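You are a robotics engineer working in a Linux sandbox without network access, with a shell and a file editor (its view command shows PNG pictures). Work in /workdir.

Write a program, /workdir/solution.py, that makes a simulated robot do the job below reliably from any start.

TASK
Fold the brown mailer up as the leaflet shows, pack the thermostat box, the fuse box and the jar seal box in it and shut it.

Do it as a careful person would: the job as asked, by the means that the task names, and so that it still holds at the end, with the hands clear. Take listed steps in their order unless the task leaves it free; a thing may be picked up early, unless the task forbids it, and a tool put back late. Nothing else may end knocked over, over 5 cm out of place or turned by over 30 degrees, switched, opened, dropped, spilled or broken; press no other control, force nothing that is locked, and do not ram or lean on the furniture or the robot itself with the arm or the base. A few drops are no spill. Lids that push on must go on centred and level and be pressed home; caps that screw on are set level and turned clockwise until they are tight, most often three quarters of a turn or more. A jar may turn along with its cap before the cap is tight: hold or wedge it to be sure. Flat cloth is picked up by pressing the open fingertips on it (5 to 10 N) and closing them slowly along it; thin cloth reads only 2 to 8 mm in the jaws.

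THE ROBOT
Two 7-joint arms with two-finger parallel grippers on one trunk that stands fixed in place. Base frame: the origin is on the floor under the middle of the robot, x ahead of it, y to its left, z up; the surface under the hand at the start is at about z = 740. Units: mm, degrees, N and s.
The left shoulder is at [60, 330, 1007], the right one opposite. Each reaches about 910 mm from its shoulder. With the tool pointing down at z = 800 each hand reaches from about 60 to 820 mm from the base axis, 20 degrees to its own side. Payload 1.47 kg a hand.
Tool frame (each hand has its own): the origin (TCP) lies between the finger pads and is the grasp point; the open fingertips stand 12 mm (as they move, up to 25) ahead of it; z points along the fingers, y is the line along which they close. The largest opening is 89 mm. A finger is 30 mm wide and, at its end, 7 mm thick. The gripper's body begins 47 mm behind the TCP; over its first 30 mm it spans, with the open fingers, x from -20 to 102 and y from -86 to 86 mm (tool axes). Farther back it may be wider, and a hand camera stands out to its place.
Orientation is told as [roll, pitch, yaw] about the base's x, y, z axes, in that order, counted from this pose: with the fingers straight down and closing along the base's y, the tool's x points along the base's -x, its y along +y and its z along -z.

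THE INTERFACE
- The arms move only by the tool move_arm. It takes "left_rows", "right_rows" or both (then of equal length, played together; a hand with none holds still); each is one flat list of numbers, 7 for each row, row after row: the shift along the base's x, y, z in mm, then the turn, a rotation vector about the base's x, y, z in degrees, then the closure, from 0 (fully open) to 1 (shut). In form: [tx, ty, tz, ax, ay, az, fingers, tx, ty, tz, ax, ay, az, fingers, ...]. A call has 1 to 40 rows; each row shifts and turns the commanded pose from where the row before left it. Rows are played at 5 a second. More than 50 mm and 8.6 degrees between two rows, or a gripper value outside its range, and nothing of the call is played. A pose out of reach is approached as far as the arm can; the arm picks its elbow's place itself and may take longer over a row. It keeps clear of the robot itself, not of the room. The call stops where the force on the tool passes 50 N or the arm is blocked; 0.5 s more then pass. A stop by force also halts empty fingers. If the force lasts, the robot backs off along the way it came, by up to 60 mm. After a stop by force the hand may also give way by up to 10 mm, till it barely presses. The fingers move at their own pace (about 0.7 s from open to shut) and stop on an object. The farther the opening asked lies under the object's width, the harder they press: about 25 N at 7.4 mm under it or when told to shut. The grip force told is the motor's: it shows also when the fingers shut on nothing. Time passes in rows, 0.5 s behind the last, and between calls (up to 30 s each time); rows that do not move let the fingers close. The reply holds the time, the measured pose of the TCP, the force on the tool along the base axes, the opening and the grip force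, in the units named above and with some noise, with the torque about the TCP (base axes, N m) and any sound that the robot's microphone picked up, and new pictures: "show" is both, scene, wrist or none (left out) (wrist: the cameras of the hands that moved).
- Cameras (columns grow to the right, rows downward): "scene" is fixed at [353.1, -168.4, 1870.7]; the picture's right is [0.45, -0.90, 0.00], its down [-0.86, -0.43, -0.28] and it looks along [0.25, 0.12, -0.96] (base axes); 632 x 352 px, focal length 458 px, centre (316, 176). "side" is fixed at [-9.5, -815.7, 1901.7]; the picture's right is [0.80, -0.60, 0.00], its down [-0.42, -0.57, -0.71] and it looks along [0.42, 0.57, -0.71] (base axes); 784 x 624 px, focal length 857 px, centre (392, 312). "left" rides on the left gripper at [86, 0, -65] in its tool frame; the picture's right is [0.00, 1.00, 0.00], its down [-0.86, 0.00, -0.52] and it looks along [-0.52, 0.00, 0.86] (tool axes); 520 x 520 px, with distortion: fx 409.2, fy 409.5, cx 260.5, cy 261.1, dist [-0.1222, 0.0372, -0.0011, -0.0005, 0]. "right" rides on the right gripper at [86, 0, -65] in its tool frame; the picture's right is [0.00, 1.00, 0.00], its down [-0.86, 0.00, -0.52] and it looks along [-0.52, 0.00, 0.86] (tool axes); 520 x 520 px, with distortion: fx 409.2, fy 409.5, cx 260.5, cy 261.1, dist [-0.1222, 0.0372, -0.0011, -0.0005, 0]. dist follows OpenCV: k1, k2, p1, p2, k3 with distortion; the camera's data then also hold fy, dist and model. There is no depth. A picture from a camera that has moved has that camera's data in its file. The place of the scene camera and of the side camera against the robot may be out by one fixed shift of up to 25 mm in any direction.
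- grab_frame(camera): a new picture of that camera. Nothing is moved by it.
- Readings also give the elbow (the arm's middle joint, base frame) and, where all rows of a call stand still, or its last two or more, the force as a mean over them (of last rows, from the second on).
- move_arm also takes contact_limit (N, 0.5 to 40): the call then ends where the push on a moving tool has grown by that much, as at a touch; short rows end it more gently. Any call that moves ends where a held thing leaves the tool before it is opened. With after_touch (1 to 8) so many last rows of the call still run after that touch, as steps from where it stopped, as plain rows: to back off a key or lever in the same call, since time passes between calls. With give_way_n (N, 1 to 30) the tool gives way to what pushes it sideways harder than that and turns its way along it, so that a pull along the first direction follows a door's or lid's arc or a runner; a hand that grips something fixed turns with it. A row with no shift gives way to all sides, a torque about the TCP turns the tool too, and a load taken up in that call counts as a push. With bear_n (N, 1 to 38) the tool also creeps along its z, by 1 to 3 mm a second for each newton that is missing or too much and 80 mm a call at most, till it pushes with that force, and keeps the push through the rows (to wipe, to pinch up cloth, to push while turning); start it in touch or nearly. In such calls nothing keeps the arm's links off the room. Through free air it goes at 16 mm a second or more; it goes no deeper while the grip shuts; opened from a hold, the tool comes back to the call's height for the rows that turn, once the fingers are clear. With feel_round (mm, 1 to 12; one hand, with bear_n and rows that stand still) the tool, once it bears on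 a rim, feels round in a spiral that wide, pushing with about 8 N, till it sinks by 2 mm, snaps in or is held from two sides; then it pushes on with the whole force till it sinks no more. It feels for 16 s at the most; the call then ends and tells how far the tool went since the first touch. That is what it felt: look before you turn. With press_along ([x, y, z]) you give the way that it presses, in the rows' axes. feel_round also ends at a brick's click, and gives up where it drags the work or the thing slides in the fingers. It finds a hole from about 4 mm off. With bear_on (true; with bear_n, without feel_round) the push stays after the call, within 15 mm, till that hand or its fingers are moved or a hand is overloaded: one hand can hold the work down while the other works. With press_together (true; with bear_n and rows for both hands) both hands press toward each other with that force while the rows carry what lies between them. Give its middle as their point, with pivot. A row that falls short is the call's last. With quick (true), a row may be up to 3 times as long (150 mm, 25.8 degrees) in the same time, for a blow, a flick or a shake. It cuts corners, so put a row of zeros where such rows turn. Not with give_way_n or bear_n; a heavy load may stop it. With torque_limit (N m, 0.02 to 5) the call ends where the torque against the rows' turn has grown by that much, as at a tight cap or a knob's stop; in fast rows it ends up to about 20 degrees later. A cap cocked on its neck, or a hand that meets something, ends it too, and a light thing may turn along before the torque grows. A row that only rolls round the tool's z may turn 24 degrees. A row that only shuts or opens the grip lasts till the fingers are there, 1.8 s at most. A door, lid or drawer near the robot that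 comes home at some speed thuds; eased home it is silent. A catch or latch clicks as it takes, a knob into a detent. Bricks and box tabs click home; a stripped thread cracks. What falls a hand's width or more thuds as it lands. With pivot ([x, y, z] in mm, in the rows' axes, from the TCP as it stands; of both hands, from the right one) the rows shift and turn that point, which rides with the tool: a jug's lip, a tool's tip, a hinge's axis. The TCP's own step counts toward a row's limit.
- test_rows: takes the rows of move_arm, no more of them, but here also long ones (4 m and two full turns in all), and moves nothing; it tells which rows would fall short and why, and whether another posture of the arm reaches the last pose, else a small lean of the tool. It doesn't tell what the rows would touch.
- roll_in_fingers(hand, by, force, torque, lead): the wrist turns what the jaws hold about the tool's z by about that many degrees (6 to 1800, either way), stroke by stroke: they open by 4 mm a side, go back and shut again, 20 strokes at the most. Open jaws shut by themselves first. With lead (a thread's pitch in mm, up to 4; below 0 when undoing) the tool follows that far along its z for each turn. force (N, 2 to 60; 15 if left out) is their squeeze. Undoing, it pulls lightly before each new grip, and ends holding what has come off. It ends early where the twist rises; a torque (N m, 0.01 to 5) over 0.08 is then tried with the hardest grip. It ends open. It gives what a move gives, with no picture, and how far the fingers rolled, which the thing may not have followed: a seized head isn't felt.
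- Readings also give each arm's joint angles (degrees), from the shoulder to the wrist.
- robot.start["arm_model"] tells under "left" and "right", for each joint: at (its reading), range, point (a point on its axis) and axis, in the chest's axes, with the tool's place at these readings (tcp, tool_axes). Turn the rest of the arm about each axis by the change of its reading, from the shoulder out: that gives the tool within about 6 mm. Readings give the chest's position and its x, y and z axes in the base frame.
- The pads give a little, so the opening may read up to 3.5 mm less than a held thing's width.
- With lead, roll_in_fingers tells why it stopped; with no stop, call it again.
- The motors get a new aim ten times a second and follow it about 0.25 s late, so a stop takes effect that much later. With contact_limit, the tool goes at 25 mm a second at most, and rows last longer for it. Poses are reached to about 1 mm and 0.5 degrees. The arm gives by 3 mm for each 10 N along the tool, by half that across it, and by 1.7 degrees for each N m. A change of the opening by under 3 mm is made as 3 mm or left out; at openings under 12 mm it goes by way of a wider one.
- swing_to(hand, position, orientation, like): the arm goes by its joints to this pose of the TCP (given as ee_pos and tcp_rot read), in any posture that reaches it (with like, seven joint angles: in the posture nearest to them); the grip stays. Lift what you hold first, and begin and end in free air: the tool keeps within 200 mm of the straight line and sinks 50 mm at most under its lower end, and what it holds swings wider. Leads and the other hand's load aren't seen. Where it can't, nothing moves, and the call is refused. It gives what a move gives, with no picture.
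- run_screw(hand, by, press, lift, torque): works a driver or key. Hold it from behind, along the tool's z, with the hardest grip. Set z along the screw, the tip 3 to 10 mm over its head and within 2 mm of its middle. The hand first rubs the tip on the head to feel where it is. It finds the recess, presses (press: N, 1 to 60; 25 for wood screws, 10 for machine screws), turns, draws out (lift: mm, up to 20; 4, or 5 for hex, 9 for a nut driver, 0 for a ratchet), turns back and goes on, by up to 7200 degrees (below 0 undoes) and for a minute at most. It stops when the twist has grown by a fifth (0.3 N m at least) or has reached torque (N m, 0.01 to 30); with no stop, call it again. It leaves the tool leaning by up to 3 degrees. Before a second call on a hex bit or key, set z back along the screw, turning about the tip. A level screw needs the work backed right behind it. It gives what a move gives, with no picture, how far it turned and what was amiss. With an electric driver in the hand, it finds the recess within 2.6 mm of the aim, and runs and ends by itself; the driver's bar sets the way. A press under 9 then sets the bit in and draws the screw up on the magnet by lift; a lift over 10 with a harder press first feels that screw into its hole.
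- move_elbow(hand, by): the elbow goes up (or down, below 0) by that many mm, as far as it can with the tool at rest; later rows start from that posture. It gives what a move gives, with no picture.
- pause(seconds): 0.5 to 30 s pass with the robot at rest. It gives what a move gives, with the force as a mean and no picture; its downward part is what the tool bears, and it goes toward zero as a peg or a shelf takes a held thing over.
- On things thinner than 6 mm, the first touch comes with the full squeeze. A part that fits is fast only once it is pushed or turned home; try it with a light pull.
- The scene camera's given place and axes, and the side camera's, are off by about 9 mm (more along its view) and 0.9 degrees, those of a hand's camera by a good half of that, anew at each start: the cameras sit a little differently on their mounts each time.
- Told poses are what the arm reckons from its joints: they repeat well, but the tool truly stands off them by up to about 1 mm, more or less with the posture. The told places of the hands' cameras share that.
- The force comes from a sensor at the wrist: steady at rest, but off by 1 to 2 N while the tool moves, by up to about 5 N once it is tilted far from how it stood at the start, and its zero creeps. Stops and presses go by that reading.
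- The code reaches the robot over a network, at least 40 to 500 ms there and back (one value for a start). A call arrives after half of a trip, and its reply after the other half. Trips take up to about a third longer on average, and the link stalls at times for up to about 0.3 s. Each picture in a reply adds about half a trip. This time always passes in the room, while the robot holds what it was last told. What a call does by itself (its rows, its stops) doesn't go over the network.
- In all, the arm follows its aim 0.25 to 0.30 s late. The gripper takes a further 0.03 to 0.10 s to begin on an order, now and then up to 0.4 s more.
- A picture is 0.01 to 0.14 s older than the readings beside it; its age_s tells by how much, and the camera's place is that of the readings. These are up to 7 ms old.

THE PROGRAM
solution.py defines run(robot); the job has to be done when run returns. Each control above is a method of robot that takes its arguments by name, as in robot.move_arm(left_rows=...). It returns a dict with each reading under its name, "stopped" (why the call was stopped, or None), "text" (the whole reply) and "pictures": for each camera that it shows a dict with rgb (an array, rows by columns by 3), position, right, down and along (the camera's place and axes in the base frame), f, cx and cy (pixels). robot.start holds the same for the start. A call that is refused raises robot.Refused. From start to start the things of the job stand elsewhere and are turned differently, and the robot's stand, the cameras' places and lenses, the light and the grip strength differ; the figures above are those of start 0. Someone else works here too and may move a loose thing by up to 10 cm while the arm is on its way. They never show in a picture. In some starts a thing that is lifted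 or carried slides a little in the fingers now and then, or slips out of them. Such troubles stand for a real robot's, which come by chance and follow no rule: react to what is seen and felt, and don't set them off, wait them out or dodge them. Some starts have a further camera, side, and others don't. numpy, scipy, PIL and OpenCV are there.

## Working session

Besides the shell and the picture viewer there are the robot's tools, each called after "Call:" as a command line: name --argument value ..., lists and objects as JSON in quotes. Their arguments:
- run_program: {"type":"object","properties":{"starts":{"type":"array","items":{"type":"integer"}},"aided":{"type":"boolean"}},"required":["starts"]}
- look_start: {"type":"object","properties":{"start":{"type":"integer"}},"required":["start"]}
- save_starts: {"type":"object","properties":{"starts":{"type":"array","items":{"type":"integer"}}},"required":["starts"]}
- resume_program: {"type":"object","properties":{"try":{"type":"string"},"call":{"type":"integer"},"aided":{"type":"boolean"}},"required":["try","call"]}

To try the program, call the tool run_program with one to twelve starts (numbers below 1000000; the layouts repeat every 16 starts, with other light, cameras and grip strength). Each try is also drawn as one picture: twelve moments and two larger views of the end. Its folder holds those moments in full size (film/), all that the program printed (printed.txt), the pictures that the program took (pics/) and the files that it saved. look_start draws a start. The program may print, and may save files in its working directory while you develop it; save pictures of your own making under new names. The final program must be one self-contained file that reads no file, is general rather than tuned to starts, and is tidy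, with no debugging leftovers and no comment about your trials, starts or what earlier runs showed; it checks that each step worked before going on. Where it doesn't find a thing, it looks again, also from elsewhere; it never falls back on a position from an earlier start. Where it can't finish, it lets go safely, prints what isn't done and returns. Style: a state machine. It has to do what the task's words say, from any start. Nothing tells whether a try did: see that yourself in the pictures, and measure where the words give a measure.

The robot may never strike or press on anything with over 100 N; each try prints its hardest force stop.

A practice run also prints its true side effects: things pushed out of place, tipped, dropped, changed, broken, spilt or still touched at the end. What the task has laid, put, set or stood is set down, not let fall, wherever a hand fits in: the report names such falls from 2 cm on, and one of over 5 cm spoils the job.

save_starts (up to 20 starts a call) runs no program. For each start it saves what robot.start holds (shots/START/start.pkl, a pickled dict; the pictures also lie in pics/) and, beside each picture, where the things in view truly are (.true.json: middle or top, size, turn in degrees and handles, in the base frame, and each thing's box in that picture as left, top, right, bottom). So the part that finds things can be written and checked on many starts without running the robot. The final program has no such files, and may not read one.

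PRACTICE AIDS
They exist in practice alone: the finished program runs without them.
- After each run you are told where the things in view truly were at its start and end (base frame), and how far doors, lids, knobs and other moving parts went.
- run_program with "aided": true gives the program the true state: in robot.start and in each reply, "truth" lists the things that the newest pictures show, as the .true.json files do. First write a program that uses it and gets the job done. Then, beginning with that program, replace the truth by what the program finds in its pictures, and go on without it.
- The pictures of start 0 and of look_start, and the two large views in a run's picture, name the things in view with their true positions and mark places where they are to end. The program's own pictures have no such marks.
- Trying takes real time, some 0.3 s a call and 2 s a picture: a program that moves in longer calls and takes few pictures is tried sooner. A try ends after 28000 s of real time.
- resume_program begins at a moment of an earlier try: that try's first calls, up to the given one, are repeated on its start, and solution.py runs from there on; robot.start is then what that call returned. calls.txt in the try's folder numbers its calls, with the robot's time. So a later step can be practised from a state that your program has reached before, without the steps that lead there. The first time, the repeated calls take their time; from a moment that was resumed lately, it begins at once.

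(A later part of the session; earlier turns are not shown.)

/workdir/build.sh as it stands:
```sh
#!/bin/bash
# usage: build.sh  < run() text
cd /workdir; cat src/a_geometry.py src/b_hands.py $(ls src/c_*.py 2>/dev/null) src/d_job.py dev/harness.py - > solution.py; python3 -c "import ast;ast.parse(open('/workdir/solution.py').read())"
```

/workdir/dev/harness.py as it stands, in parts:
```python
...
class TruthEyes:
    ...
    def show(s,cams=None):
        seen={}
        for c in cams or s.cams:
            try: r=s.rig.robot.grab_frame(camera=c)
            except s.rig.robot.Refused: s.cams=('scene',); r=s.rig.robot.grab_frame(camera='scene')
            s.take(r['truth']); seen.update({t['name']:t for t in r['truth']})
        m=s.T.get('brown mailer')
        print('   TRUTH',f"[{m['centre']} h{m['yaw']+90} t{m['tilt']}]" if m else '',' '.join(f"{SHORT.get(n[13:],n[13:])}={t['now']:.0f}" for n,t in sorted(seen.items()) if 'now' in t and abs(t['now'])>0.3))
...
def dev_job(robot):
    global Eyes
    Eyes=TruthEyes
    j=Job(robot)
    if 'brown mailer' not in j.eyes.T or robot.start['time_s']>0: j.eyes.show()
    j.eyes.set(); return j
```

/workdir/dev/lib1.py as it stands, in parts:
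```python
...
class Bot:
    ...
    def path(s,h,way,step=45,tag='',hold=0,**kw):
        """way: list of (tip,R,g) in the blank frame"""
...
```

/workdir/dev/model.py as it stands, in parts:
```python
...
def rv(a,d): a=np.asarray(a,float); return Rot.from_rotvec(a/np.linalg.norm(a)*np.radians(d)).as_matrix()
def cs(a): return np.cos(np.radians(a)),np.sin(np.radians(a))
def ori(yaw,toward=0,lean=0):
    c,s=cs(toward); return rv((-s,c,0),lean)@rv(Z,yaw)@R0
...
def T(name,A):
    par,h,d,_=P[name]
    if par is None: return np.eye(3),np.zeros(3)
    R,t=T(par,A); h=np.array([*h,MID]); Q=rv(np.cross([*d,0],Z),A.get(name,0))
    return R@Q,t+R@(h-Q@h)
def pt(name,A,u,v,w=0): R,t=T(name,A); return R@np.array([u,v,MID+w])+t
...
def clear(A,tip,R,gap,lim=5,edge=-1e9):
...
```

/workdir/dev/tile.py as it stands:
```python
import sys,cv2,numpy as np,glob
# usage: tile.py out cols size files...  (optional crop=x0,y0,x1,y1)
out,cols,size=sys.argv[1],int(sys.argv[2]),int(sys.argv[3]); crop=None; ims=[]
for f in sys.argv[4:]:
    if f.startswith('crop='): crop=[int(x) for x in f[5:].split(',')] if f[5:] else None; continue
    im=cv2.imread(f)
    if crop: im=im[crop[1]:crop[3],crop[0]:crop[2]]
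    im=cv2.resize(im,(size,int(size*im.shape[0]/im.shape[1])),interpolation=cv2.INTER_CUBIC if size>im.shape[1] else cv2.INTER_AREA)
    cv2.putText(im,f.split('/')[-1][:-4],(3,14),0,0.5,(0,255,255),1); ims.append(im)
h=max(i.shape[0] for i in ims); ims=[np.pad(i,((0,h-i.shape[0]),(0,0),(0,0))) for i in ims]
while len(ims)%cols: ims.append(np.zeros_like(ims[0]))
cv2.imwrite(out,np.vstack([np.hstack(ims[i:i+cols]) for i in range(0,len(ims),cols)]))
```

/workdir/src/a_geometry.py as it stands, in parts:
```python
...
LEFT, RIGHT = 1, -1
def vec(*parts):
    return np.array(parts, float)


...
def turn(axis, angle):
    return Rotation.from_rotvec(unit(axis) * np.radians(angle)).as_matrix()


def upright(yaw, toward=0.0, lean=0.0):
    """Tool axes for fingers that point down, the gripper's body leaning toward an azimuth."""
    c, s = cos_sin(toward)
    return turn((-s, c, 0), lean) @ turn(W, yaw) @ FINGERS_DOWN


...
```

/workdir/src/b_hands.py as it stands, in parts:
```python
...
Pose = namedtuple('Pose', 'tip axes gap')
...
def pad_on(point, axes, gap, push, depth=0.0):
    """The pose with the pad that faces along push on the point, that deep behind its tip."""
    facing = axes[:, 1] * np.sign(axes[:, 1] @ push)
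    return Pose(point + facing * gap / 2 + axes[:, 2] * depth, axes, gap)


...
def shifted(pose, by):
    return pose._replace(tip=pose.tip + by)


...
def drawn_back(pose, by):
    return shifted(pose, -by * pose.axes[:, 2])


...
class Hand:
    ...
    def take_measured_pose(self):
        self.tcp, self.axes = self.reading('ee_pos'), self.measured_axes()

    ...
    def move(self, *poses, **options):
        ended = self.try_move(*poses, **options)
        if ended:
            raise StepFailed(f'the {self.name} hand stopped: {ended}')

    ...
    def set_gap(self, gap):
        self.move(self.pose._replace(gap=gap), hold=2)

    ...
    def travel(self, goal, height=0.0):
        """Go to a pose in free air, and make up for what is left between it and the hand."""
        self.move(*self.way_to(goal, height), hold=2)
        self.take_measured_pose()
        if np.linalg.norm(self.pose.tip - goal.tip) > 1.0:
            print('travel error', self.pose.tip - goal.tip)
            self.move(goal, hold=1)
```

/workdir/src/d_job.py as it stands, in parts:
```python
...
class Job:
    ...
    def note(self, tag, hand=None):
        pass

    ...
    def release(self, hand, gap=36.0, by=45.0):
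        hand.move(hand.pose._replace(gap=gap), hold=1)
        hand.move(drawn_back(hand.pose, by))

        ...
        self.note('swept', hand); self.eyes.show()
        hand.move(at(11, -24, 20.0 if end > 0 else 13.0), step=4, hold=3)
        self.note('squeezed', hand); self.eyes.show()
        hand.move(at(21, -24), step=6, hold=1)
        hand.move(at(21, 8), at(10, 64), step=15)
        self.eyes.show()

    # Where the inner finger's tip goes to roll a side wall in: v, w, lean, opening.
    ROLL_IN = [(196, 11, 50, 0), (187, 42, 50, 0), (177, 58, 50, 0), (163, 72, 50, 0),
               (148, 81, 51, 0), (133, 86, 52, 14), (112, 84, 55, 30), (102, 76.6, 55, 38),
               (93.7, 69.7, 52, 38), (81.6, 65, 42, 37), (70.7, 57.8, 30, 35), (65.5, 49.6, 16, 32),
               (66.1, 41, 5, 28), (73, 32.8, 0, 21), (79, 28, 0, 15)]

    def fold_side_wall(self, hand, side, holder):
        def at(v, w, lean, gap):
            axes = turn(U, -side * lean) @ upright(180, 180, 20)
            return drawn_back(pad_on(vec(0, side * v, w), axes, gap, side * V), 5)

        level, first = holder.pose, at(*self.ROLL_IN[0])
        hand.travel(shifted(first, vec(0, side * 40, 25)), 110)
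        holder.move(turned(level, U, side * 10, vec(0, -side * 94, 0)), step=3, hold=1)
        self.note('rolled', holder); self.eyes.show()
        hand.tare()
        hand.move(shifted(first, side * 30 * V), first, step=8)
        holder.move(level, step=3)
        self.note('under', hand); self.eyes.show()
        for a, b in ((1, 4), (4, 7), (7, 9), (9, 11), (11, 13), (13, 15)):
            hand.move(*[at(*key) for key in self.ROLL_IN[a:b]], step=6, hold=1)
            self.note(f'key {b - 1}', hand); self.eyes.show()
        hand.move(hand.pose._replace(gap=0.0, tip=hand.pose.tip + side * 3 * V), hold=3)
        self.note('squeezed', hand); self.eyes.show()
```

View /workdir/runs/028_start0/film.png

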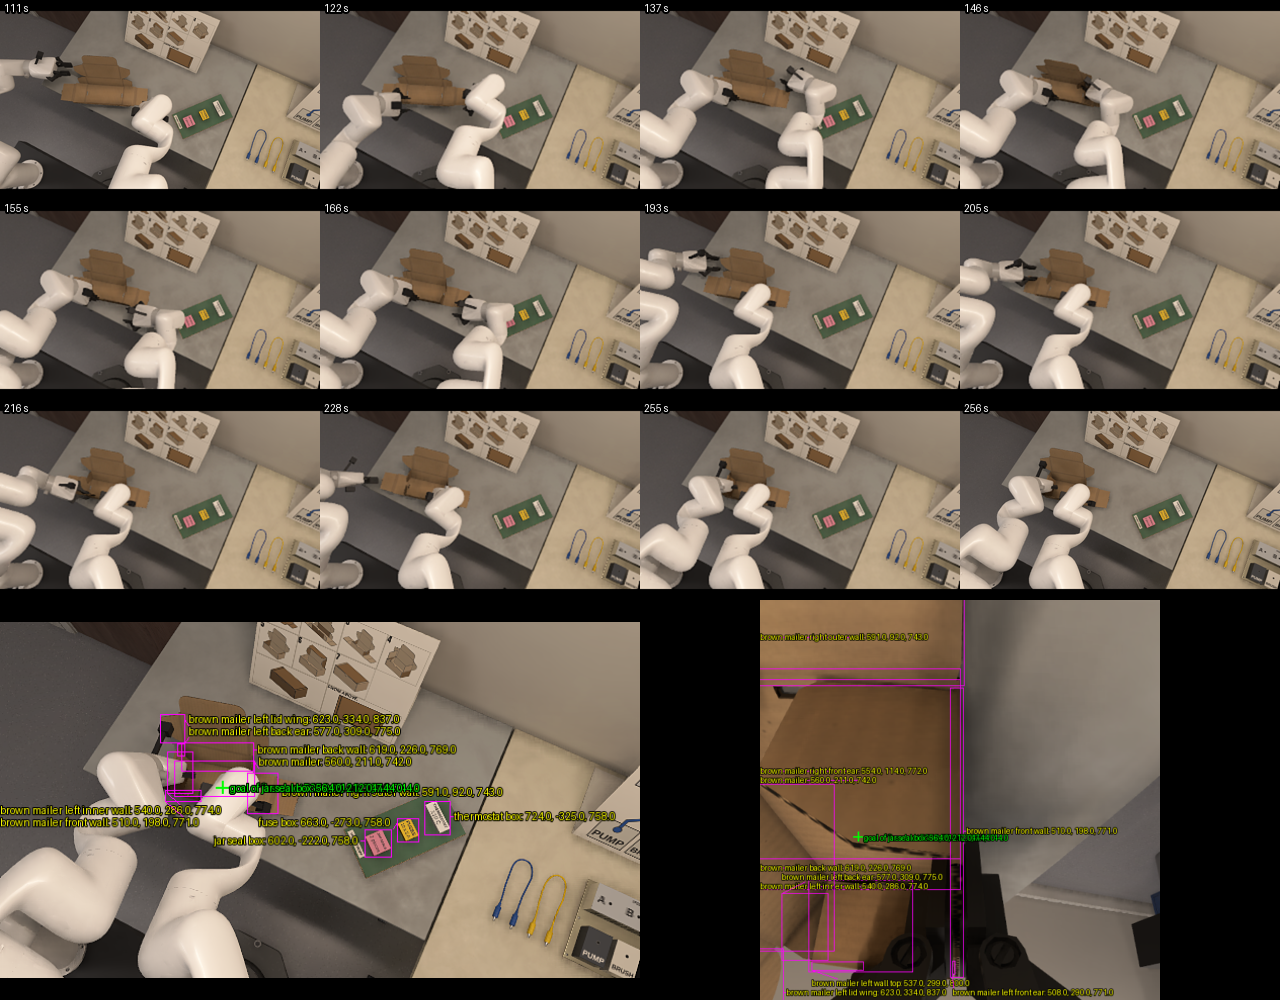

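```bash
cd /workdir && python3 dev/tile.py v/a.png 4 320 crop=150,150,390,390 $(ls runs/028_start0/pics/*side.png | tail -8); cat runs/028_start0/printed.txt | head -12
```

```text
   TRUTH [[560.0, 211.0, 742.0] h15.0 t0] B=66 F=85 eLB=-1 eLF=-1 LO=0 eRB=78 eRF=85 RO=1 RT=1
holds t=184 r tip [-58.  -29.3  31.3] F [-0.3  0.2 -0.2] gap 2.7 
holds t=186 r tip [-52.  -30.2  32.1] F [-0.3 -0.   0. ] gap 2.7 
   TRUTH [[561.0, 210.0, 742.0] h15.0 t0] B=66 F=84 eLF=-1 LO=0 eRB=78 eRF=85 RO=1 RT=1
swept t=199 l tip [48.3 82.8 20. ] F [ 1.1 -1.3  0.9] gap 51.3 
   TRUTH [[561.0, 210.0, 742.0] h15.0 t0] B=73 F=84 eLB=130 eLF=-1 wL=3 LO=0 eRB=78 eRF=85 RO=1
squeezed t=201 l tip [45.3 79.6 20.6] F [2.8 1.5 0.8] gap 20.9 
   TRUTH [[561.0, 208.0, 742.0] h14.0 t0] B=86 F=85 eLB=147 eLF=-1 wL=3 LO=0 eRB=78 eRF=85 RO=1
   TRUTH [[561.0, 211.0, 742.0] h15.0 t0] B=67 F=84 eLB=79 eLF=-1 wL=3 LO=0 eRB=78 eRF=85 RO=1
swept t=213 l tip [-53.4  74.   19.4] F [ 2.  -1.   0.6] gap 50.9 
   TRUTH [[560.0, 211.0, 742.0] h15.0 t0] B=66 F=84 eLB=79 eLF=137 LO=0 eRB=78 eRF=85 RO=1 RT=1
squeezed t=216 l tip [-45.7  72.9  19.2] F [-0.3 -3.2  1.3] gap 12.2 
```

View /workdir/v/a.png

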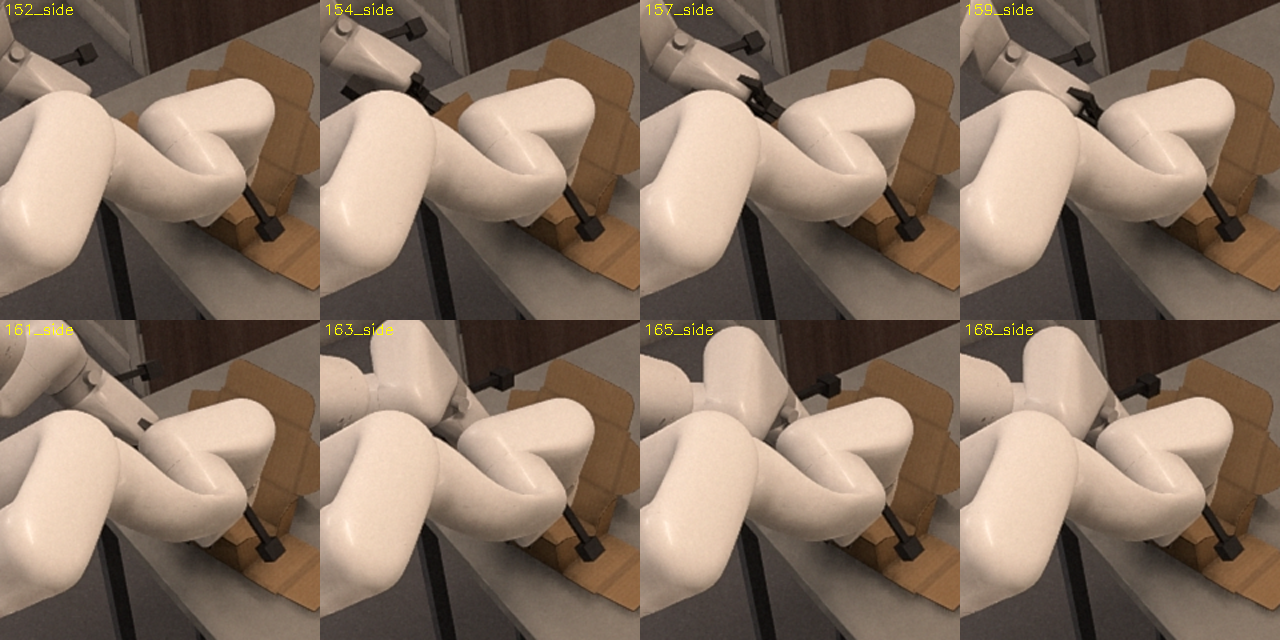

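```bash
cd /workdir && tail -22 runs/028_start0/calls.txt | tr '\n' ';'; ./build.sh <<'EOF'
def run(robot):
    print(robot.start['text'][:1500])
    robot.grab_frame(camera='left'); robot.grab_frame(camera='right')
    r=robot.move_arm(left_rows=[0,0,3,0,0,0,0.9]*3+[0,0,0,0,0,0,0.9]*3,show='wrist'); print(r['text'][:700])
    print([(t['name'][13:],t.get('now')) for t in r['truth'] if 'left' in t['name']])
EOF
```

```text
112 220.5 s grab_frame;113 225.9 s move_arm;114 228.0 s move_arm;115 228.3 s grab_frame;116 229.7 s move_arm;117 232.1 s move_arm;118 234.0 s move_arm;119 234.3 s grab_frame;120 238.2 s move_arm;121 238.5 s grab_frame;122 241.5 s move_arm;123 241.9 s grab_frame;124 244.0 s move_arm;125 244.3 s grab_frame;126 247.2 s move_arm;127 247.5 s grab_frame;128 250.2 s move_arm;129 250.6 s grab_frame;130 253.2 s move_arm;131 253.4 s grab_frame;132 255.2 s move_arm;133 255.5 s grab_frame;
```

Call:
resume_program --try "028_start0" --call 132 --aided true

```text
start 0: the program ran to its end; ended at 258 s after 3 calls; force stops 0; side effects: parcel front is still touched; parcel left side is still touched; parcel left inner is still touched; picture: runs/029_start0/film.png
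truly, at the start (base frame, mm): brown mailer middle [551.0, 137.0, 741.0], turned -112.0 degrees; thermostat box middle [724.0, -325.0, 758.0], turned -130.0 degrees; brown mailer inside top [555.0, 135.0, 743.0], turned -112.0 degrees; fuse box middle [663.0, -273.0, 758.0], turned -130.0 degrees; jar seal box middle [602.0, -222.0, 758.0], turned -130.0 degrees; brown mailer front wall middle [480.0, 166.0, 741.0], turned to 0.0 degrees (shut 90.0, open 0.0); brown mailer right front ear middle [438.0, 63.0, 741.0], turned to -0.0 degrees (shut 90.0, open 0.0); brown mailer left front ear middle [523.0, 268.0, 741.0], turned to -0.0 degrees (shut 90.0, open 0.0); brown mailer right outer wall middle [505.0, 23.0, 741.0], turned to -0.0 degrees (shut 90.0, open 0.0); brown mailer right wall top middle [493.0, -7.0, 741.0], turned to -0.0 degrees (shut 90.0, open 0.0); brown mailer left outer wall middle [598.0, 250.0, 741.0], turned to -0.0 degrees (shut 90.0, open 0.0); brown mailer back wall middle [624.0, 107.0, 741.0], turned to -0.0 degrees (shut 90.0, open 0.0); brown mailer right inner wall middle [481.0, -36.0, 741.0], turned to -0.0 degrees (shut 90.0, open 0.0); brown mailer left wall top middle [610.0, 280.0, 741.0], turned to -0.0 degrees (shut 90.0, open 0.0); brown mailer right back ear middle [580.0, 5.0, 741.0], turned to 0.0 degrees (shut 90.0, open 0.0); brown mailer left back ear middle [664.0, 210.0, 741.0], turned to 0.0 degrees (shut 90.0, open 0.0)
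truly, at the end (base frame, mm): brown mailer middle [557.0, 214.0, 742.0], turned -74.0 degrees; thermostat box middle [724.0, -325.0, 758.0], turned -130.0 degrees; brown mailer inside top [561.0, 215.0, 743.0], turned -74.0 degrees; fuse box middle [663.0, -273.0, 758.0], turned -130.0 degrees; jar seal box middle [602.0, -222.0, 758.0], turned -130.0 degrees; brown mailer left wall top middle [533.0, 302.0, 800.0], turned to 82.4 degrees (shut 90.0, open 0.0); brown mailer left inner wall middle [536.0, 290.0, 774.0], turned to 81.3 degrees (shut 90.0, open 0.0); brown mailer left outer wall middle [532.0, 304.0, 771.0], turned to 88.6 degrees (shut 90.0, open 0.0); brown mailer front wall middle [507.0, 200.0, 770.0], turned to 84.9 degrees (shut 90.0, open 0.0); brown mailer left front ear middle [504.0, 293.0, 771.0], turned to 89.2 degrees (shut 90.0, open 0.0); brown mailer left back ear middle [573.0, 312.0, 775.0], turned to 88.9 degrees (shut 90.0, open 0.0); brown mailer right front ear middle [552.0, 117.0, 771.0], turned to 84.9 degrees (shut 90.0, open 0.0); brown mailer left lid wing middle [619.0, 338.0, 837.0], turned to 3.0 degrees (shut 90.0, open 0.0); brown mailer back wall middle [616.0, 230.0, 768.0], turned to 65.0 degrees (shut 90.0, open 0.0); brown mailer right outer wall middle [590.0, 96.0, 742.0], turned to 0.9 degrees (shut 90.0, open 0.0); brown mailer lid middle [647.0, 239.0, 837.0], turned to -0.3 degrees (shut 90.0, open 0.0)
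truly, parts that move: brown mailer front wall turns from 90 (shut) to 0 (open) degrees: 0 at the start, 0 to 85.3 on the way, 84.9 at the end; brown mailer right front ear turns from 90 (shut) to 0 (open) degrees: -0 at the start, -0 to 85.1 on the way, 84.9 at the end; brown mailer left front ear turns from 90 (shut) to 0 (open) degrees: -0 at the start, -1 to 161.9 on the way, 89.2 at the end; brown mailer right outer wall turns from 90 (shut) to 0 (open) degrees: -0 at the start, -0 to 8.6 on the way, 0.9 at the end; brown mailer right wall top turns from 90 (shut) to 0 (open) degrees: -0 at the start, -0 to 1.1 on the way, 1.1 at the end; brown mailer left outer wall turns from 90 (shut) to 0 (open) degrees: -0 at the start, -0 to 91.4 on the way, 88.6 at the end; brown mailer back wall turns from 90 (shut) to 0 (open) degrees: -0 at the start, -0 to 85.6 on the way, 65 at the end; brown mailer right inner wall turns from 90 (shut) to 0 (open) degrees: -0 at the start, -0 to 0.2 on the way, 0.2 at the end
time_s: 255.2
left_ee_pos: [535.3, 289.8, 808.3]
left_tcp_rot: [0.3, 20.8, -164.8]
left_wrist_force: [5.8, -8.0, 22.4]
left_mean force: [5.74, -8.09, 22.33]
left_moment: [0.08, 0.16, 0.34]
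left_finger_gap: 36.9
left_grasp_force: 18.6
left_joint angles: [-94.7, -40.2, 107.0, 137.0, 71.0, 27.2, -26.2]
left_elbow: [127.1, 134.1, 1220.9]
right_ee_pos: [516.9, 159.6, 794.9]
right_tcp_rot: [-5.4, -21.6, 106.9]
right_wrist_force: [-1.6, 1.4, 0.7]
right_mean force: [-1.59, 0.74, 0.69]
right_moment: [-0.12, -0.07, -0.12]
right_finger_gap: 3.0
right_grasp_force: 22.4
right_joint angles: [-103.1, -53.6, 132.8, 87.3, 69.9, 55.5, 77.8]
right_elbow: [156.1, -87.9, 1152.0]
left joints allow a turn about the tool's z of: [220.0, -30.0]
chest position: [-0.3, -0.2, 1007.2]
chest axes: [[1.0, 0.0, 0.0003], [0.0, 1.0, 0.0004], [-0.0003, -0.0004, 1.0]]
time_s: 258.1
left_ee_pos: [531.5, 291.9, 808.6]
left_tcp_rot: [0.2, 20.0, -164.7]
left_wrist_force: [4.9, -3.8, 5.5]
left_mean force: [5.27, -3.9, 5.51]
left_moment: [-0.04, 0.08, 0.38]
left_finger_gap: 36.5
left_grasp_force: 18.5
left_joint angles: [-94.1, -40.0, 106.1, 137.5, 70.1, 28.0, -25.6]
left_elbow: [125.0, 135.1, 1222.1]
right_ee_pos: [514.7, 161.7, 794.0]
right_tcp_rot: [-5.3, -22.1, 107.5]
right_wrist_force: [-3.6, 3.1, 0.0]
right_mean force: [-3.65, 3.02, 0.12]
right_moment: [0.09, -0.02, 0.11]
right_finger_gap: 3.0
right_grasp_force: 22.3
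right_joint angles: [-103.2, -53.5, 133.2, 87.3, 70.2, 55.6, 77.0]
right_elbow: [156.0, -89.0, 1152.1]
left joints allow a turn about the to
[('left wall top', 82.4), ('left inner wall', 81.2), ('left outer wall', 88.6), ('left front ear', 89.2), ('left back ear', 88.9), ('left lid wing', 3.0)]
```

```bash
cd /workdir && ls runs/029_start0/pics runs/029_start0/film; python3 dev/tile.py v/a.png 2 520 $(ls runs/029_start0/pics/*left.png | tail -1) $(ls runs/029_start0/pics/*right.png | tail -1)
```

```text
runs/029_start0/film:
00_166s.png
01_179s.png
02_179s.png
03_193s.png
04_205s.png
05_216s.png
06_216s.png
07_228s.png
08_241s.png
09_255s.png
10_255s.png
11_258s.png

runs/029_start0/pics:
170_left.json
170_left.png
171_right.json
171_right.png
172_left.json
172_left.png
```

View /workdir/v/a.png

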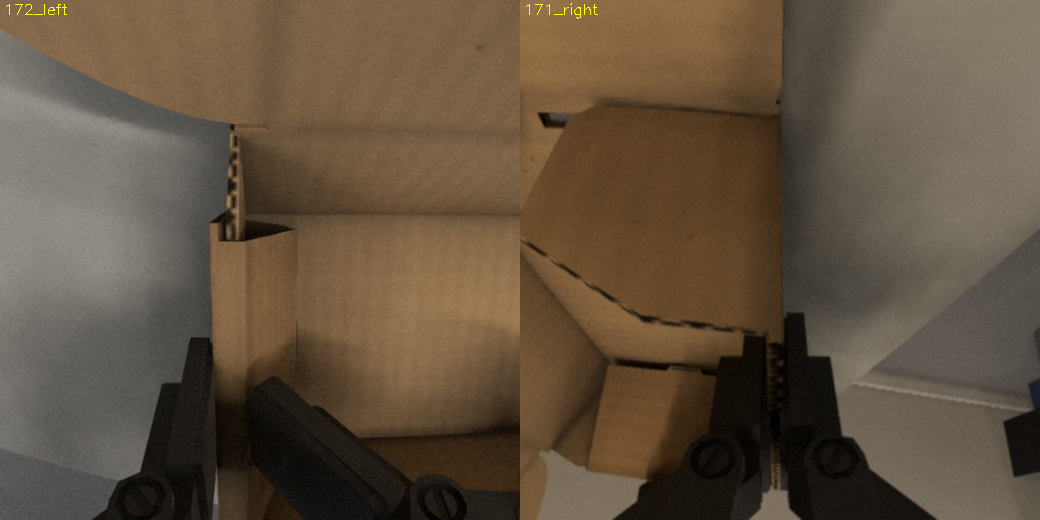

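```bash
cd /workdir
cat > v/t_side.py <<'EOF'
import sys; sys.path.insert(0,'/workdir/dev')
from model import *
def key(ao,a2,a3,d,lam,gap=None):
    A={'LO':ao,'LT':a2,'LI':a3}
    p=pt('LI',A,0,158+d,-1.4)[1:]; n=-(T('LI',A)[0]@Z)[1:]; t=(T('LI',A)[0]@Y)[1:]
    c,s=cs(lam); up=np.array([-c,s]); back=np.array([s,c])
    pts=[0*up,6.5*up,12.5*up+10*back]; k=int(np.argmin([q@n for q in pts]))
    a=p-n*(pts[k]@n)-t*(3*up@t)
    o=pt('LO',A,0,93,-1.4)[1:]; no=-(T('LO',A)[0]@Z)[1:]; to=(T('LO',A)[0]@Y)[1:]
    g=((o-a)@no)/(-up@no)
    if gap is None: gap=g+1.5
    b=a-gap*up
    return A,a,gap,g,(b-o)@to,(b-o)@no
K=[(27,7,7,39,50,0),(45,8,7,39,50,0),(62,7,6,39,50,0),(78,6,5,39,50,0),(90,10,6,39,50,0),(90,30,7,39,45,0),(90,42,7,39,33,60),(90,62,8,39,26,60),(90,80,10,39,24,58),(90,82,28,39,19,None),(90,82,48,39,10,None),(90,82,68,39,2,None),(90,82,86,39,0,None)]
for k in K:
    A,a,gap,g,e,off=key(*k); R=rv(X,-k[4])@ori(180,180,20); c,s=cs(k[4])
    tip=np.array([0,*(a-gap/2*np.array([-c,s])+5*np.array([s,c]))])
    A.update(F=85,B=78,eLF=88,eLB=88)
    print('(%.0f, %.0f, %d, %.0f),'%(*a,k[4],gap),k[:3],'e %.0f off %.0f'%(e,off),clear(A,tip,R,gap,lim=1))
EOF
python3 v/t_side.py
```

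```text
(189, 47, 50, 0), (27, 7, 7) e 106 off 2 ['LI:fin+=0.0']
(166, 76, 50, 0), (45, 8, 7) e 104 off -3 ['LI:fin+=0.2']
(139, 93, 50, 0), (62, 7, 6) e 103 off -4 ['LI:tip+=0.3']
(112, 102, 50, 0), (78, 6, 5) e 102 off -4 ['LI:tip+=0.3']
(86, 102, 50, 0), (90, 10, 6) e 101 off -9 ['LI:tip+=0.0']
(70, 96, 45, 0), (90, 30, 7) e 94 off -25 ['LI:tip+=-0.0']
(63, 90, 33, 60), (90, 42, 7) e 56 off 19 ['LI:tip+=-0.0']
(54, 76, 26, 60), (90, 62, 8) e 49 off 13 ['LI:tip+=0.1']
(50, 62, 24, 58), (90, 80, 10) e 37 off 9 ['LI:tip+=0.4']
(51, 49, 19, 47), (90, 82, 28) e 33 off 1 ['LI:tip+=0.2']
(57, 38, 10, 39), (90, 82, 48) e 30 off 1 ['LI:tip+=0.1']
(66, 29, 2, 30), (90, 82, 68) e 26 off 1 ['LI:tip+=0.0']
(77, 23, 0, 19), (90, 82, 86) e 22 off 1 ['LI:tip+=0.2']
```

```bash
cd /workdir && python3 - <<'EOF'
s=open('src/d_job.py').read()
a=s.index("    ROLL_IN = ["); b=s.index("    def fold_side_wall")
s=s[:a]+'''    ROLL_IN = [(196, 11, 50, 0), (188, 47, 50, 0), (166, 76, 50, 0), (139, 93, 50, 0),
               (112, 102, 50, 0), (86, 102, 50, 0), (70, 96, 45, 0), (63, 90, 33, 58),
               (54, 76, 26, 58), (50, 62, 24, 56), (51, 49, 19, 47), (57, 38, 10, 39),
               (66, 29, 2, 30), (77, 23, 0, 19)]

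'''+s[b:]
a=s.index("        for a, b in ((1, 4)")
s=s[:a]+'''        self.roll_in(hand, side)

    def roll_in(self, hand, side):
        def at(v, w, lean, gap):
            axes = turn(U, -side * lean) @ upright(180, 180, 20)
            return drawn_back(pad_on(vec(0, side * v, w), axes, gap, side * V), 5)

        for a, b in ((1, 7), (7, 8), (8, 10), (10, 12), (12, 14)):
            hand.move(*[at(*key) for key in self.ROLL_IN[a:b]], step=6, hold=1)
            self.note(f'key {b - 1}', hand); self.eyes.show((hand.name,))
        hand.move(at(89.5, 23, 0, 0), hold=3)
        self.note('squeezed', hand); self.eyes.show((hand.name,))
'''
open('src/d_job.py','w').write(s)
EOF
./build.sh <<'EOF'
def run(robot):
    j=dev_job(robot); L,R=j.left,j.right
    j.roll_in(L,LEFT)
    L.set_gap(30); j.note('opened',L); j.eyes.show(('left',))
EOF
```

```text
(no output)
```

Call:
resume_program --try "028_start0" --call 119 --aided true

```text
start 0: the program ran to its end; ended at 258 s after 15 calls; force stops 0; side effects: parcel front is still touched; parcel left inner is still touched; picture: runs/030_start0/film.png
truly, at the start (base frame, mm): brown mailer middle [551.0, 137.0, 741.0], turned -112.0 degrees; thermostat box middle [724.0, -325.0, 758.0], turned -130.0 degrees; brown mailer inside top [555.0, 135.0, 743.0], turned -112.0 degrees; fuse box middle [663.0, -273.0, 758.0], turned -130.0 degrees; jar seal box middle [602.0, -222.0, 758.0], turned -130.0 degrees; brown mailer front wall middle [480.0, 166.0, 741.0], turned to 0.0 degrees (shut 90.0, open 0.0); brown mailer right front ear middle [438.0, 63.0, 741.0], turned to -0.0 degrees (shut 90.0, open 0.0); brown mailer left front ear middle [523.0, 268.0, 741.0], turned to -0.0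 degrees (shut 90.0, open 0.0); brown mailer right outer wall middle [505.0, 23.0, 741.0], turned to -0.0 degrees (shut 90.0, open 0.0); brown mailer right wall top middle [493.0, -7.0, 741.0], turned to -0.0 degrees (shut 90.0, open 0.0); brown mailer left outer wall middle [598.0, 250.0, 741.0], turned to -0.0 degrees (shut 90.0, open 0.0); brown mailer back wall middle [624.0, 107.0, 741.0], turned to -0.0 degrees (shut 90.0, open 0.0); brown mailer right inner wall middle [481.0, -36.0, 741.0], turned to -0.0 degrees (shut 90.0, open 0.0); brown mailer left wall top middle [610.0, 280.0, 741.0], turned to -0.0 degrees (shut 90.0, open 0.0); brown mailer right back ear middle [580.0, 5.0, 741.0], turned to 0.0 degrees (shut 90.0, open 0.0); brown mailer left back ear middle [664.0, 210.0, 741.0], turned to 0.0 degrees (shut 90.0, open 0.0)
truly, at the end (base frame, mm): brown mailer middle [560.0, 211.0, 742.0], turned -75.0 degrees; thermostat box middle [724.0, -325.0, 758.0], turned -130.0 degrees; brown mailer inside top [564.0, 212.0, 743.0], turned -75.0 degrees; fuse box middle [663.0, -273.0, 758.0], turned -130.0 degrees; jar seal box middle [602.0, -222.0, 758.0], turned -130.0 degrees; brown mailer left wall top middle [536.0, 300.0, 801.0], turned to 66.7 degrees (shut 90.0, open 0.0); brown mailer left inner wall middle [539.0, 288.0, 776.0], turned to 95.2 degrees (shut 90.0, open 0.0); brown mailer left outer wall middle [535.0, 302.0, 771.0], turned to 88.5 degrees (shut 90.0, open 0.0); brown mailer left front ear middle [507.0, 290.0, 771.0], turned to 89.2 degrees (shut 90.0, open 0.0); brown mailer front wall middle [510.0, 198.0, 771.0], turned to 84.5 degrees (shut 90.0, open 0.0); brown mailer left back ear middle [576.0, 309.0, 775.0], turned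 to 88.7 degrees (shut 90.0, open 0.0); brown mailer right front ear middle [555.0, 115.0, 771.0], turned to 84.9 degrees (shut 90.0, open 0.0); brown mailer right back ear middle [625.0, 131.0, 775.0], turned to 78.1 degrees (shut 90.0, open 0.0); brown mailer right outer wall middle [592.0, 93.0, 742.0], turned to 0.8 degrees (shut 90.0, open 0.0); brown mailer left lid wing middle [623.0, 335.0, 837.0], turned to 3.0 degrees (shut 90.0, open 0.0); brown mailer back wall middle [619.0, 227.0, 768.0], turned to 65.1 degrees (shut 90.0, open 0.0)
truly, parts that move: brown mailer front wall turns from 90 (shut) to 0 (open) degrees: 0 at the start, 0 to 85.3 on the way, 84.5 at the end; brown mailer right front ear turns from 90 (shut) to 0 (open) degrees: -0 at the start, -0 to 85.1 on the way, 84.9 at the end; brown mailer left front ear turns from 90 (shut) to 0 (open) degrees: -0 at the start, -1 to 161.9 on the way, 89.2 at the end; brown mailer right outer wall turns from 90 (shut) to 0 (open) degrees: -0 at the start, -0 to 8.6 on the way, 0.8 at the end; brown mailer right wall top turns from 90 (shut) to 0 (open) degrees: -0 at the start, -0 to 1.1 on the way, 1.1 at the end; brown mailer left outer wall turns from 90 (shut) to 0 (open) degrees: -0 at the start, -0 to 91 on the way, 88.5 at the end; brown mailer back wall turns from 90 (shut) to 0 (open) degrees: -0 at the start, -0 to 85.6 on the way, 65.1 at the end; brown mailer right inner wall turns from 90 (shut) to 0 (open) degrees: -0 at the start, -0 to 0.2 on the way, 0.2 at the end
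   TRUTH [[560.0, 211.0, 742.0] h15.0 t0] B=65 F=84 eLB=79 eLF=87 LI=6 LO=12 eRB=78 eRF=85 RO=1 RT=1
key 6 t=243 l tip [-1.8 73.9 99.8] F [ 1.5 -0.3  1.2] gap 0.0 
   TRUTH [[560.0, 210.0, 742.0] h15.0 t0] B=65 F=84 eLB=91 LI=13 wL=3 LO=91 LT=21 eRB=78 eRF=85 RO=1 RT=1
key 7 t=245 l tip [-1.7 90.4 78.6] F [ 0.6 -1.1  2.4] gap 58.5 
   TRUTH [[560.0, 211.0, 742.0] h15.0 t0] B=65 F=85 eLB=91 LI=13 wL=3 LO=91 LT=34 eRB=78 eRF=85 RO=1 RT=1
key 9 t=248 l tip [-2.1 77.8 55.6] F [ 1.7 -0.2  2.8] gap 55.1 
   TRUTH [[560.0, 210.0, 742.0] h15.0 t0] B=65 F=85 eLB=90 LI=15 wL=3 LO=90 LT=74 eRB=78 eRF=85 RO=1
key 11 t=250 l tip [-2.  76.9 40.2] F [ 0.1 -1.3  2.1] gap 37.6 
   TRUTH [[560.0, 211.0, 742.0] h15.0 t0] B=65 F=85 eLB=89 LI=54 wL=3 LO=90 LT=74 eRB=78 eRF=85 RO=1
key 13 t=253 l tip [-1.7 86.6 28. ] F [ 0.2 -0.3  0.6] gap 17.9 
   TRUTH [[560.0, 211.0, 742.0] h15.0 t0] B=65 F=84 eLB=89 LI=92 wL=3 LO=89 LT=75 eRB=78 eRF=85 RO=1 RT=1
squeezed t=255 l tip [-1.5 89.5 28.1] F [-0.6 -0.2  3. ] gap 9.1 
   TRUTH [[560.0, 210.0, 742.0] h15.0 t0] B=65 F=85 eLB=90 LI=111 wL=3 LO=90 LT=70 eRB=78 eRF=85 RO=1 RT=1
opened t=258 l tip [-1.8 88.4 27.9] F [ 0.2 -1.5  1. ] gap 29.6 
   TRUTH [[560.0, 211.0, 742.0] h15.0 t0] B=65 F=84 eLB=89 LI=95 wL=3 LO=88 LT=67 eRB=78 eRF=85 RO=1 RT=1
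```

```bash
cd /workdir
tail -5 runs/030_start0/calls.txt | tr '\n' ';'; ./build.sh <<'EOF'
def run(robot):
    j=dev_job(robot); L,R=j.left,j.right
    L.gap=0.; L.take_measured_pose()
    for k in range(4):
        L.move(shifted(L.pose,-3*W),step=1.5,hold=2); j.note(f'down {k}',L); j.eyes.show(('left',))
    L.move(shifted(L.pose,8*W),step=3,hold=2); j.note('up',L)
    L.set_gap(30); j.note('opened',L); j.eyes.show(('left',))
EOF
```

```text
130 253.3 s grab_frame;131 255.1 s move_arm;132 255.4 s grab_frame;133 257.5 s move_arm;134 257.8 s grab_frame;
```

Call:
resume_program --try "030_start0" --call 132 --aided true

```text
start 0: the program ran to its end; ended at 269 s after 12 calls; force stops 0; side effects: parcel front is still touched; parcel left inner is still touched; picture: runs/031_start0/film.png
truly, at the start (base frame, mm): brown mailer middle [551.0, 137.0, 741.0], turned -112.0 degrees; thermostat box middle [724.0, -325.0, 758.0], turned -130.0 degrees; brown mailer inside top [555.0, 135.0, 743.0], turned -112.0 degrees; fuse box middle [663.0, -273.0, 758.0], turned -130.0 degrees; jar seal box middle [602.0, -222.0, 758.0], turned -130.0 degrees; brown mailer front wall middle [480.0, 166.0, 741.0], turned to 0.0 degrees (shut 90.0, open 0.0); brown mailer right front ear middle [438.0, 63.0, 741.0], turned to -0.0 degrees (shut 90.0, open 0.0); brown mailer left front ear middle [523.0, 268.0, 741.0], turned to -0.0 degrees (shut 90.0, open 0.0); brown mailer right outer wall middle [505.0, 23.0, 741.0], turned to -0.0 degrees (shut 90.0, open 0.0); brown mailer right wall top middle [493.0, -7.0, 741.0], turned to -0.0 degrees (shut 90.0, open 0.0); brown mailer left outer wall middle [598.0, 250.0, 741.0], turned to -0.0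 degrees (shut 90.0, open 0.0); brown mailer back wall middle [624.0, 107.0, 741.0], turned to -0.0 degrees (shut 90.0, open 0.0); brown mailer right inner wall middle [481.0, -36.0, 741.0], turned to -0.0 degrees (shut 90.0, open 0.0); brown mailer left wall top middle [610.0, 280.0, 741.0], turned to -0.0 degrees (shut 90.0, open 0.0); brown mailer right back ear middle [580.0, 5.0, 741.0], turned to 0.0 degrees (shut 90.0, open 0.0); brown mailer left back ear middle [664.0, 210.0, 741.0], turned to 0.0 degrees (shut 90.0, open 0.0)
truly, at the end (base frame, mm): brown mailer middle [560.0, 211.0, 742.0], turned -75.0 degrees; thermostat box middle [724.0, -325.0, 758.0], turned -130.0 degrees; brown mailer inside top [564.0, 212.0, 743.0], turned -75.0 degrees; fuse box middle [663.0, -273.0, 758.0], turned -130.0 degrees; jar seal box middle [602.0, -222.0, 758.0], turned -130.0 degrees; brown mailer left inner wall middle [539.0, 288.0, 776.0], turned to 98.4 degrees (shut 90.0, open 0.0); brown mailer left wall top middle [537.0, 300.0, 801.0], turned to 65.0 degrees (shut 90.0, open 0.0); brown mailer left outer wall middle [536.0, 302.0, 771.0], turned to 88.6 degrees (shut 90.0, open 0.0); brown mailer left front ear middle [507.0, 290.0, 771.0], turned to 89.2 degrees (shut 90.0, open 0.0); brown mailer front wall middle [510.0, 198.0, 771.0], turned to 84.4 degrees (shut 90.0, open 0.0); brown mailer left back ear middle [577.0, 309.0, 775.0], turned to 88.8 degrees (shut 90.0, open 0.0); brown mailer right front ear middle [555.0, 115.0, 771.0], turned to 84.9 degrees (shut 90.0, open 0.0); brown mailer right back ear middle [625.0, 131.0, 775.0], turned to 78.1 degrees (shut 90.0, open 0.0); brown mailer right outer wall middle [592.0, 93.0, 742.0], turned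 to 0.8 degrees (shut 90.0, open 0.0); brown mailer back wall middle [619.0, 227.0, 768.0], turned to 65.0 degrees (shut 90.0, open 0.0); brown mailer left lid wing middle [623.0, 335.0, 837.0], turned to 3.0 degrees (shut 90.0, open 0.0)
truly, parts that move: brown mailer front wall turns from 90 (shut) to 0 (open) degrees: 0 at the start, 0 to 84.8 on the way, 84.4 at the end; brown mailer right front ear turns from 90 (shut) to 0 (open) degrees: -0 at the start, -0 to 84.9 on the way, 84.9 at the end; brown mailer left front ear turns from 90 (shut) to 0 (open) degrees: -0 at the start, -0 to 97 on the way, 89.2 at the end; brown mailer right outer wall turns from 90 (shut) to 0 (open) degrees: -0 at the start, -0 to 0.9 on the way, 0.8 at the end; brown mailer right wall top turns from 90 (shut) to 0 (open) degrees: -0 at the start, -0 to 1.1 on the way, 1.1 at the end; brown mailer left outer wall turns from 90 (shut) to 0 (open) degrees: -0 at the start, -0 to 91 on the way, 88.6 at the end; brown mailer back wall turns from 90 (shut) to 0 (open) degrees: -0 at the start, -0 to 65.4 on the way, 65 at the end; brown mailer right inner wall turns from 90 (shut) to 0 (open) degrees: -0 at the start, -0 to -0 on the way, -0 at the end
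   TRUTH [[560.0, 210.0, 742.0] h15.0 t0] B=65 F=85 eLB=90 eLF=90 LI=111 wL=3 LO=90 LT=70 eRB=78 eRF=85 RO=1
down 0 t=258 l tip [-1.  90.5 28.1] F [ 0.3 -0.4  6.1] gap 9.1 
   TRUTH [[561.0, 211.0, 742.0] h15.0 t0] B=65 F=85 eLB=90 eLF=90 LI=111 wL=3 LO=90 LT=70 eRB=78 eRF=85 RO=1
down 1 t=260 l tip [-0.6 90.4 28.1] F [-1.6 -0.2 12. ] gap 9.1 
   TRUTH [[561.0, 211.0, 742.0] h15.0 t0] B=65 F=85 eLB=90 eLF=90 LI=111 wL=3 LO=90 LT=70 eRB=78 eRF=85 RO=1
down 2 t=262 l tip [-0.2 90.4 27.8] F [-7.  -0.2 20.6] gap 9.1 
   TRUTH [[561.0, 211.0, 742.0] h15.0 t0] B=65 F=84 eLB=90 eLF=90 LI=110 wL=3 LO=90 LT=70 eRB=78 eRF=85 RO=1
down 3 t=264 l tip [ 0.1 90.5 27.6] F [-8.5  0.5 27.6] gap 9.1 
   TRUTH [[561.0, 211.0, 742.0] h15.0 t0] B=65 F=84 eLB=90 eLF=90 LI=109 wL=3 LO=90 LT=71 eRB=78 eRF=85 RO=1
up t=266 l tip [ 0.3 90.2 27.5] F [-2.6  0.3  8.9] gap 9.1 
opened t=268 l tip [-1.5 89.6 23.4] F [-0.  -1.3  0.4] gap 30.8 
   TRUTH [[560.0, 211.0, 742.0] h15.0 t0] B=65 F=84 eLB=89 eLF=89 LI=98 wL=3 LO=89 LT=65 eRB=78 eRF=85 RO=1
```

```bash
cd /workdir
./build.sh <<'EOF'
def run(robot):
    j=dev_job(robot); L,R=j.left,j.right
    for h in (L,R): h.gap=0.; h.take_measured_pose()
    j.release(R); j.eyes.show(('left',))
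    R.move(shifted(R.pose,vec(0,-110,40)))
    ax=upright(-105,-105,70)
    R.travel(Pose(vec(125,-165,100),ax,0.),100)
    R.move(Pose(vec(125,-100,100),ax,0.),step=15)
    R.move(Pose(vec(54,-100,105),ax,0.),step=6,hold=2); j.note('pushed',R); j.eyes.show(('left',))
    R.move(Pose(vec(90,-100,105),ax,0.),step=6,hold=2); j.note('back',R); j.eyes.show(('left',))
    R.move(Pose(vec(54,-100,105),ax,0.),step=6,hold=2)
    for g in (16,12,0,30):
        L.set_gap(g); j.note(f'gap {g}',L); j.eyes.show(('left',))
    R.move(Pose(vec(90,-100,105),ax,0.),step=6,hold=2); j.note('back',R); j.eyes.show(('left',))
EOF
```

```text
(no output)
```

Call:
resume_program --try "030_start0" --call 132 --aided true

```text
start 0: the program ran to its end; ended at 294 s after 23 calls; force stops 0; side effects: parcel left side is still touched; parcel left inner is still touched; picture: runs/032_start0/film.png
truly, at the start (base frame, mm): brown mailer middle [551.0, 137.0, 741.0], turned -112.0 degrees; thermostat box middle [724.0, -325.0, 758.0], turned -130.0 degrees; brown mailer inside top [555.0, 135.0, 743.0], turned -112.0 degrees; fuse box middle [663.0, -273.0, 758.0], turned -130.0 degrees; jar seal box middle [602.0, -222.0, 758.0], turned -130.0 degrees; brown mailer front wall middle [480.0, 166.0, 741.0], turned to 0.0 degrees (shut 90.0, open 0.0); brown mailer right front ear middle [438.0, 63.0, 741.0], turned to -0.0 degrees (shut 90.0, open 0.0); brown mailer left front ear middle [523.0, 268.0, 741.0], turned to -0.0 degrees (shut 90.0, open 0.0); brown mailer right outer wall middle [505.0, 23.0, 741.0], turned to -0.0 degrees (shut 90.0, open 0.0); brown mailer right wall top middle [493.0, -7.0, 741.0], turned to -0.0 degrees (shut 90.0, open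 0.0); brown mailer left outer wall middle [598.0, 250.0, 741.0], turned to -0.0 degrees (shut 90.0, open 0.0); brown mailer back wall middle [624.0, 107.0, 741.0], turned to -0.0 degrees (shut 90.0, open 0.0); brown mailer right inner wall middle [481.0, -36.0, 741.0], turned to -0.0 degrees (shut 90.0, open 0.0); brown mailer left wall top middle [610.0, 280.0, 741.0], turned to -0.0 degrees (shut 90.0, open 0.0); brown mailer right back ear middle [580.0, 5.0, 741.0], turned to 0.0 degrees (shut 90.0, open 0.0); brown mailer left back ear middle [664.0, 210.0, 741.0], turned to 0.0 degrees (shut 90.0, open 0.0)
truly, at the end (base frame, mm): brown mailer middle [549.0, 215.0, 742.0], turned -80.0 degrees; thermostat box middle [724.0, -325.0, 758.0], turned -130.0 degrees; brown mailer inside top [553.0, 216.0, 743.0], turned -80.0 degrees; fuse box middle [663.0, -273.0, 758.0], turned -130.0 degrees; jar seal box middle [602.0, -222.0, 758.0], turned -130.0 degrees; brown mailer left inner wall middle [535.0, 290.0, 779.0], turned to 97.1 degrees (shut 90.0, open 0.0); brown mailer left wall top middle [533.0, 305.0, 802.0], turned to 56.1 degrees (shut 90.0, open 0.0); brown mailer left outer wall middle [532.0, 307.0, 771.0], turned to 88.5 degrees (shut 90.0, open 0.0); brown mailer right lid wing middle [635.0, 128.0, 844.0], turned to 25.5 degrees (shut 90.0, open 0.0); brown mailer left back ear middle [571.0, 311.0, 775.0], turned to 88.8 degrees (shut 90.0, open 0.0); brown mailer front wall middle [493.0, 205.0, 769.0], turned to 75.5 degrees (shut 90.0, open 0.0); brown mailer left lid wing middle [607.0, 330.0, 843.0], turned to 3.0 degrees (shut 90.0, open 0.0); brown mailer back wall middle [607.0, 225.0, 769.0], turned to 69.8 degrees (shut 90.0,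 open 0.0); brown mailer right back ear middle [604.0, 129.0, 775.0], turned to 78.1 degrees (shut 90.0, open 0.0); brown mailer lid middle [626.0, 229.0, 842.0], turned to 8.8 degrees (shut 90.0, open 0.0); brown mailer tuck flap middle [640.0, 231.0, 914.0], turned to -0.0 degrees (shut 90.0, open 0.0)
truly, parts that move: brown mailer front wall turns from 90 (shut) to 0 (open) degrees: 0 at the start, 0 to 84.8 on the way, 75.5 at the end; brown mailer right front ear turns from 90 (shut) to 0 (open) degrees: -0 at the start, -0 to 84.9 on the way, 84.9 at the end; brown mailer left front ear turns from 90 (shut) to 0 (open) degrees: -0 at the start, -0 to 92.5 on the way, 88.9 at the end; brown mailer right outer wall turns from 90 (shut) to 0 (open) degrees: -0 at the start, -0 to 0.8 on the way, 0.8 at the end; brown mailer right wall top turns from 90 (shut) to 0 (open) degrees: -0 at the start, -0 to 1.1 on the way, 1.1 at the end; brown mailer left outer wall turns from 90 (shut) to 0 (open) degrees: -0 at the start, -0 to 90.8 on the way, 88.5 at the end; brown mailer back wall turns from 90 (shut) to 0 (open) degrees: -0 at the start, -0 to 69.8 on the way, 69.8 at the end; brown mailer right inner wall turns from 90 (shut) to 0 (open) degrees: -0 at the start, -0 to -0 on the way, -0 at the end
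   TRUTH [[560.0, 210.0, 742.0] h15.0 t0] B=65 F=85 eLB=90 eLF=90 LI=111 wL=3 LO=90 LT=70 eRB=78 eRF=85 RO=1
   TRUTH [[561.0, 210.0, 742.0] h15.0 t0] B=65 F=85 eLB=90 eLF=90 LI=111 wL=3 LO=90 LT=69 eRB=78 eRF=85 RO=1
travel error [-0.4  0.8 -0.6]
pushed t=277 r tip [  55.4 -101.4  105.1] F [ 3.1 -1.8 -0.4] gap 0.0 
   TRUTH [[557.0, 209.0, 742.0] h13.0 t0] B=68 F=84 eLB=90 eLF=90 LI=111 wL=3 LO=90 LT=69 LID=22 eRB=78 wR=49
back t=279 r tip [ 90.7 -99.8 105.7] F [-0.3 -0.2 -0.2] gap 0.0 
   TRUTH [[560.0, 210.0, 742.0] h15.0 t0] B=68 F=84 eLB=90 eLF=90 LI=112 wL=3 LO=90 LT=68 LID=9 eRB=78 wR=25
gap 16 t=284 l tip [-2.2 91.4 26.9] F [-0.3  2.6  0.9] gap 15.6 
   TRUTH [[552.0, 212.0, 742.0] h11.0 t0] B=69 F=79 eLB=92 eLF=92 LI=110 wL=3 LO=91 LT=60 LID=14 eRB=78 wR=44
gap 12 t=285 l tip [-2.5 91.9 26.8] F [-0.7  2.6  0.9] gap 13.3 
   TRUTH [[552.0, 211.0, 742.0] h11.0 t0] B=69 F=79 eLB=91 eLF=91 LI=114 wL=3 LO=91 LT=61 LID=14 eRB=78 wR=45
gap 0 t=287 l tip [-2.5 90.2 27.6] F [-2.3  1.1  1.7] gap 9.5 
   TRUTH [[556.0, 209.0, 742.0] h14.0 t0] B=70 F=79 eLB=90 eLF=90 LI=118 wL=3 LO=90 LT=62 LID=19 eRB=78 wR=49
gap 30 t=290 l tip [-1.2 90.  27.4] F [-0.4  0.1  0.6] gap 30.8 
   TRUTH [[548.0, 216.0, 742.0] h9.0 t0] B=70 F=78 eLB=91 eLF=90 LI=97 wL=3 LO=90 LT=54 LID=10 eRB=78 wR=35
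back t=293 r tip [  90.9 -100.   105.1] F [-0.1 -0.5  0. ] gap 0.0 
   TRUTH [[549.0, 215.0, 742.0] h10.0 t0] B=70 F=76 eLB=89 eLF=89 LI=97 wL=3 LO=88 LT=56 LID=9 eRB=78 wR=26
```

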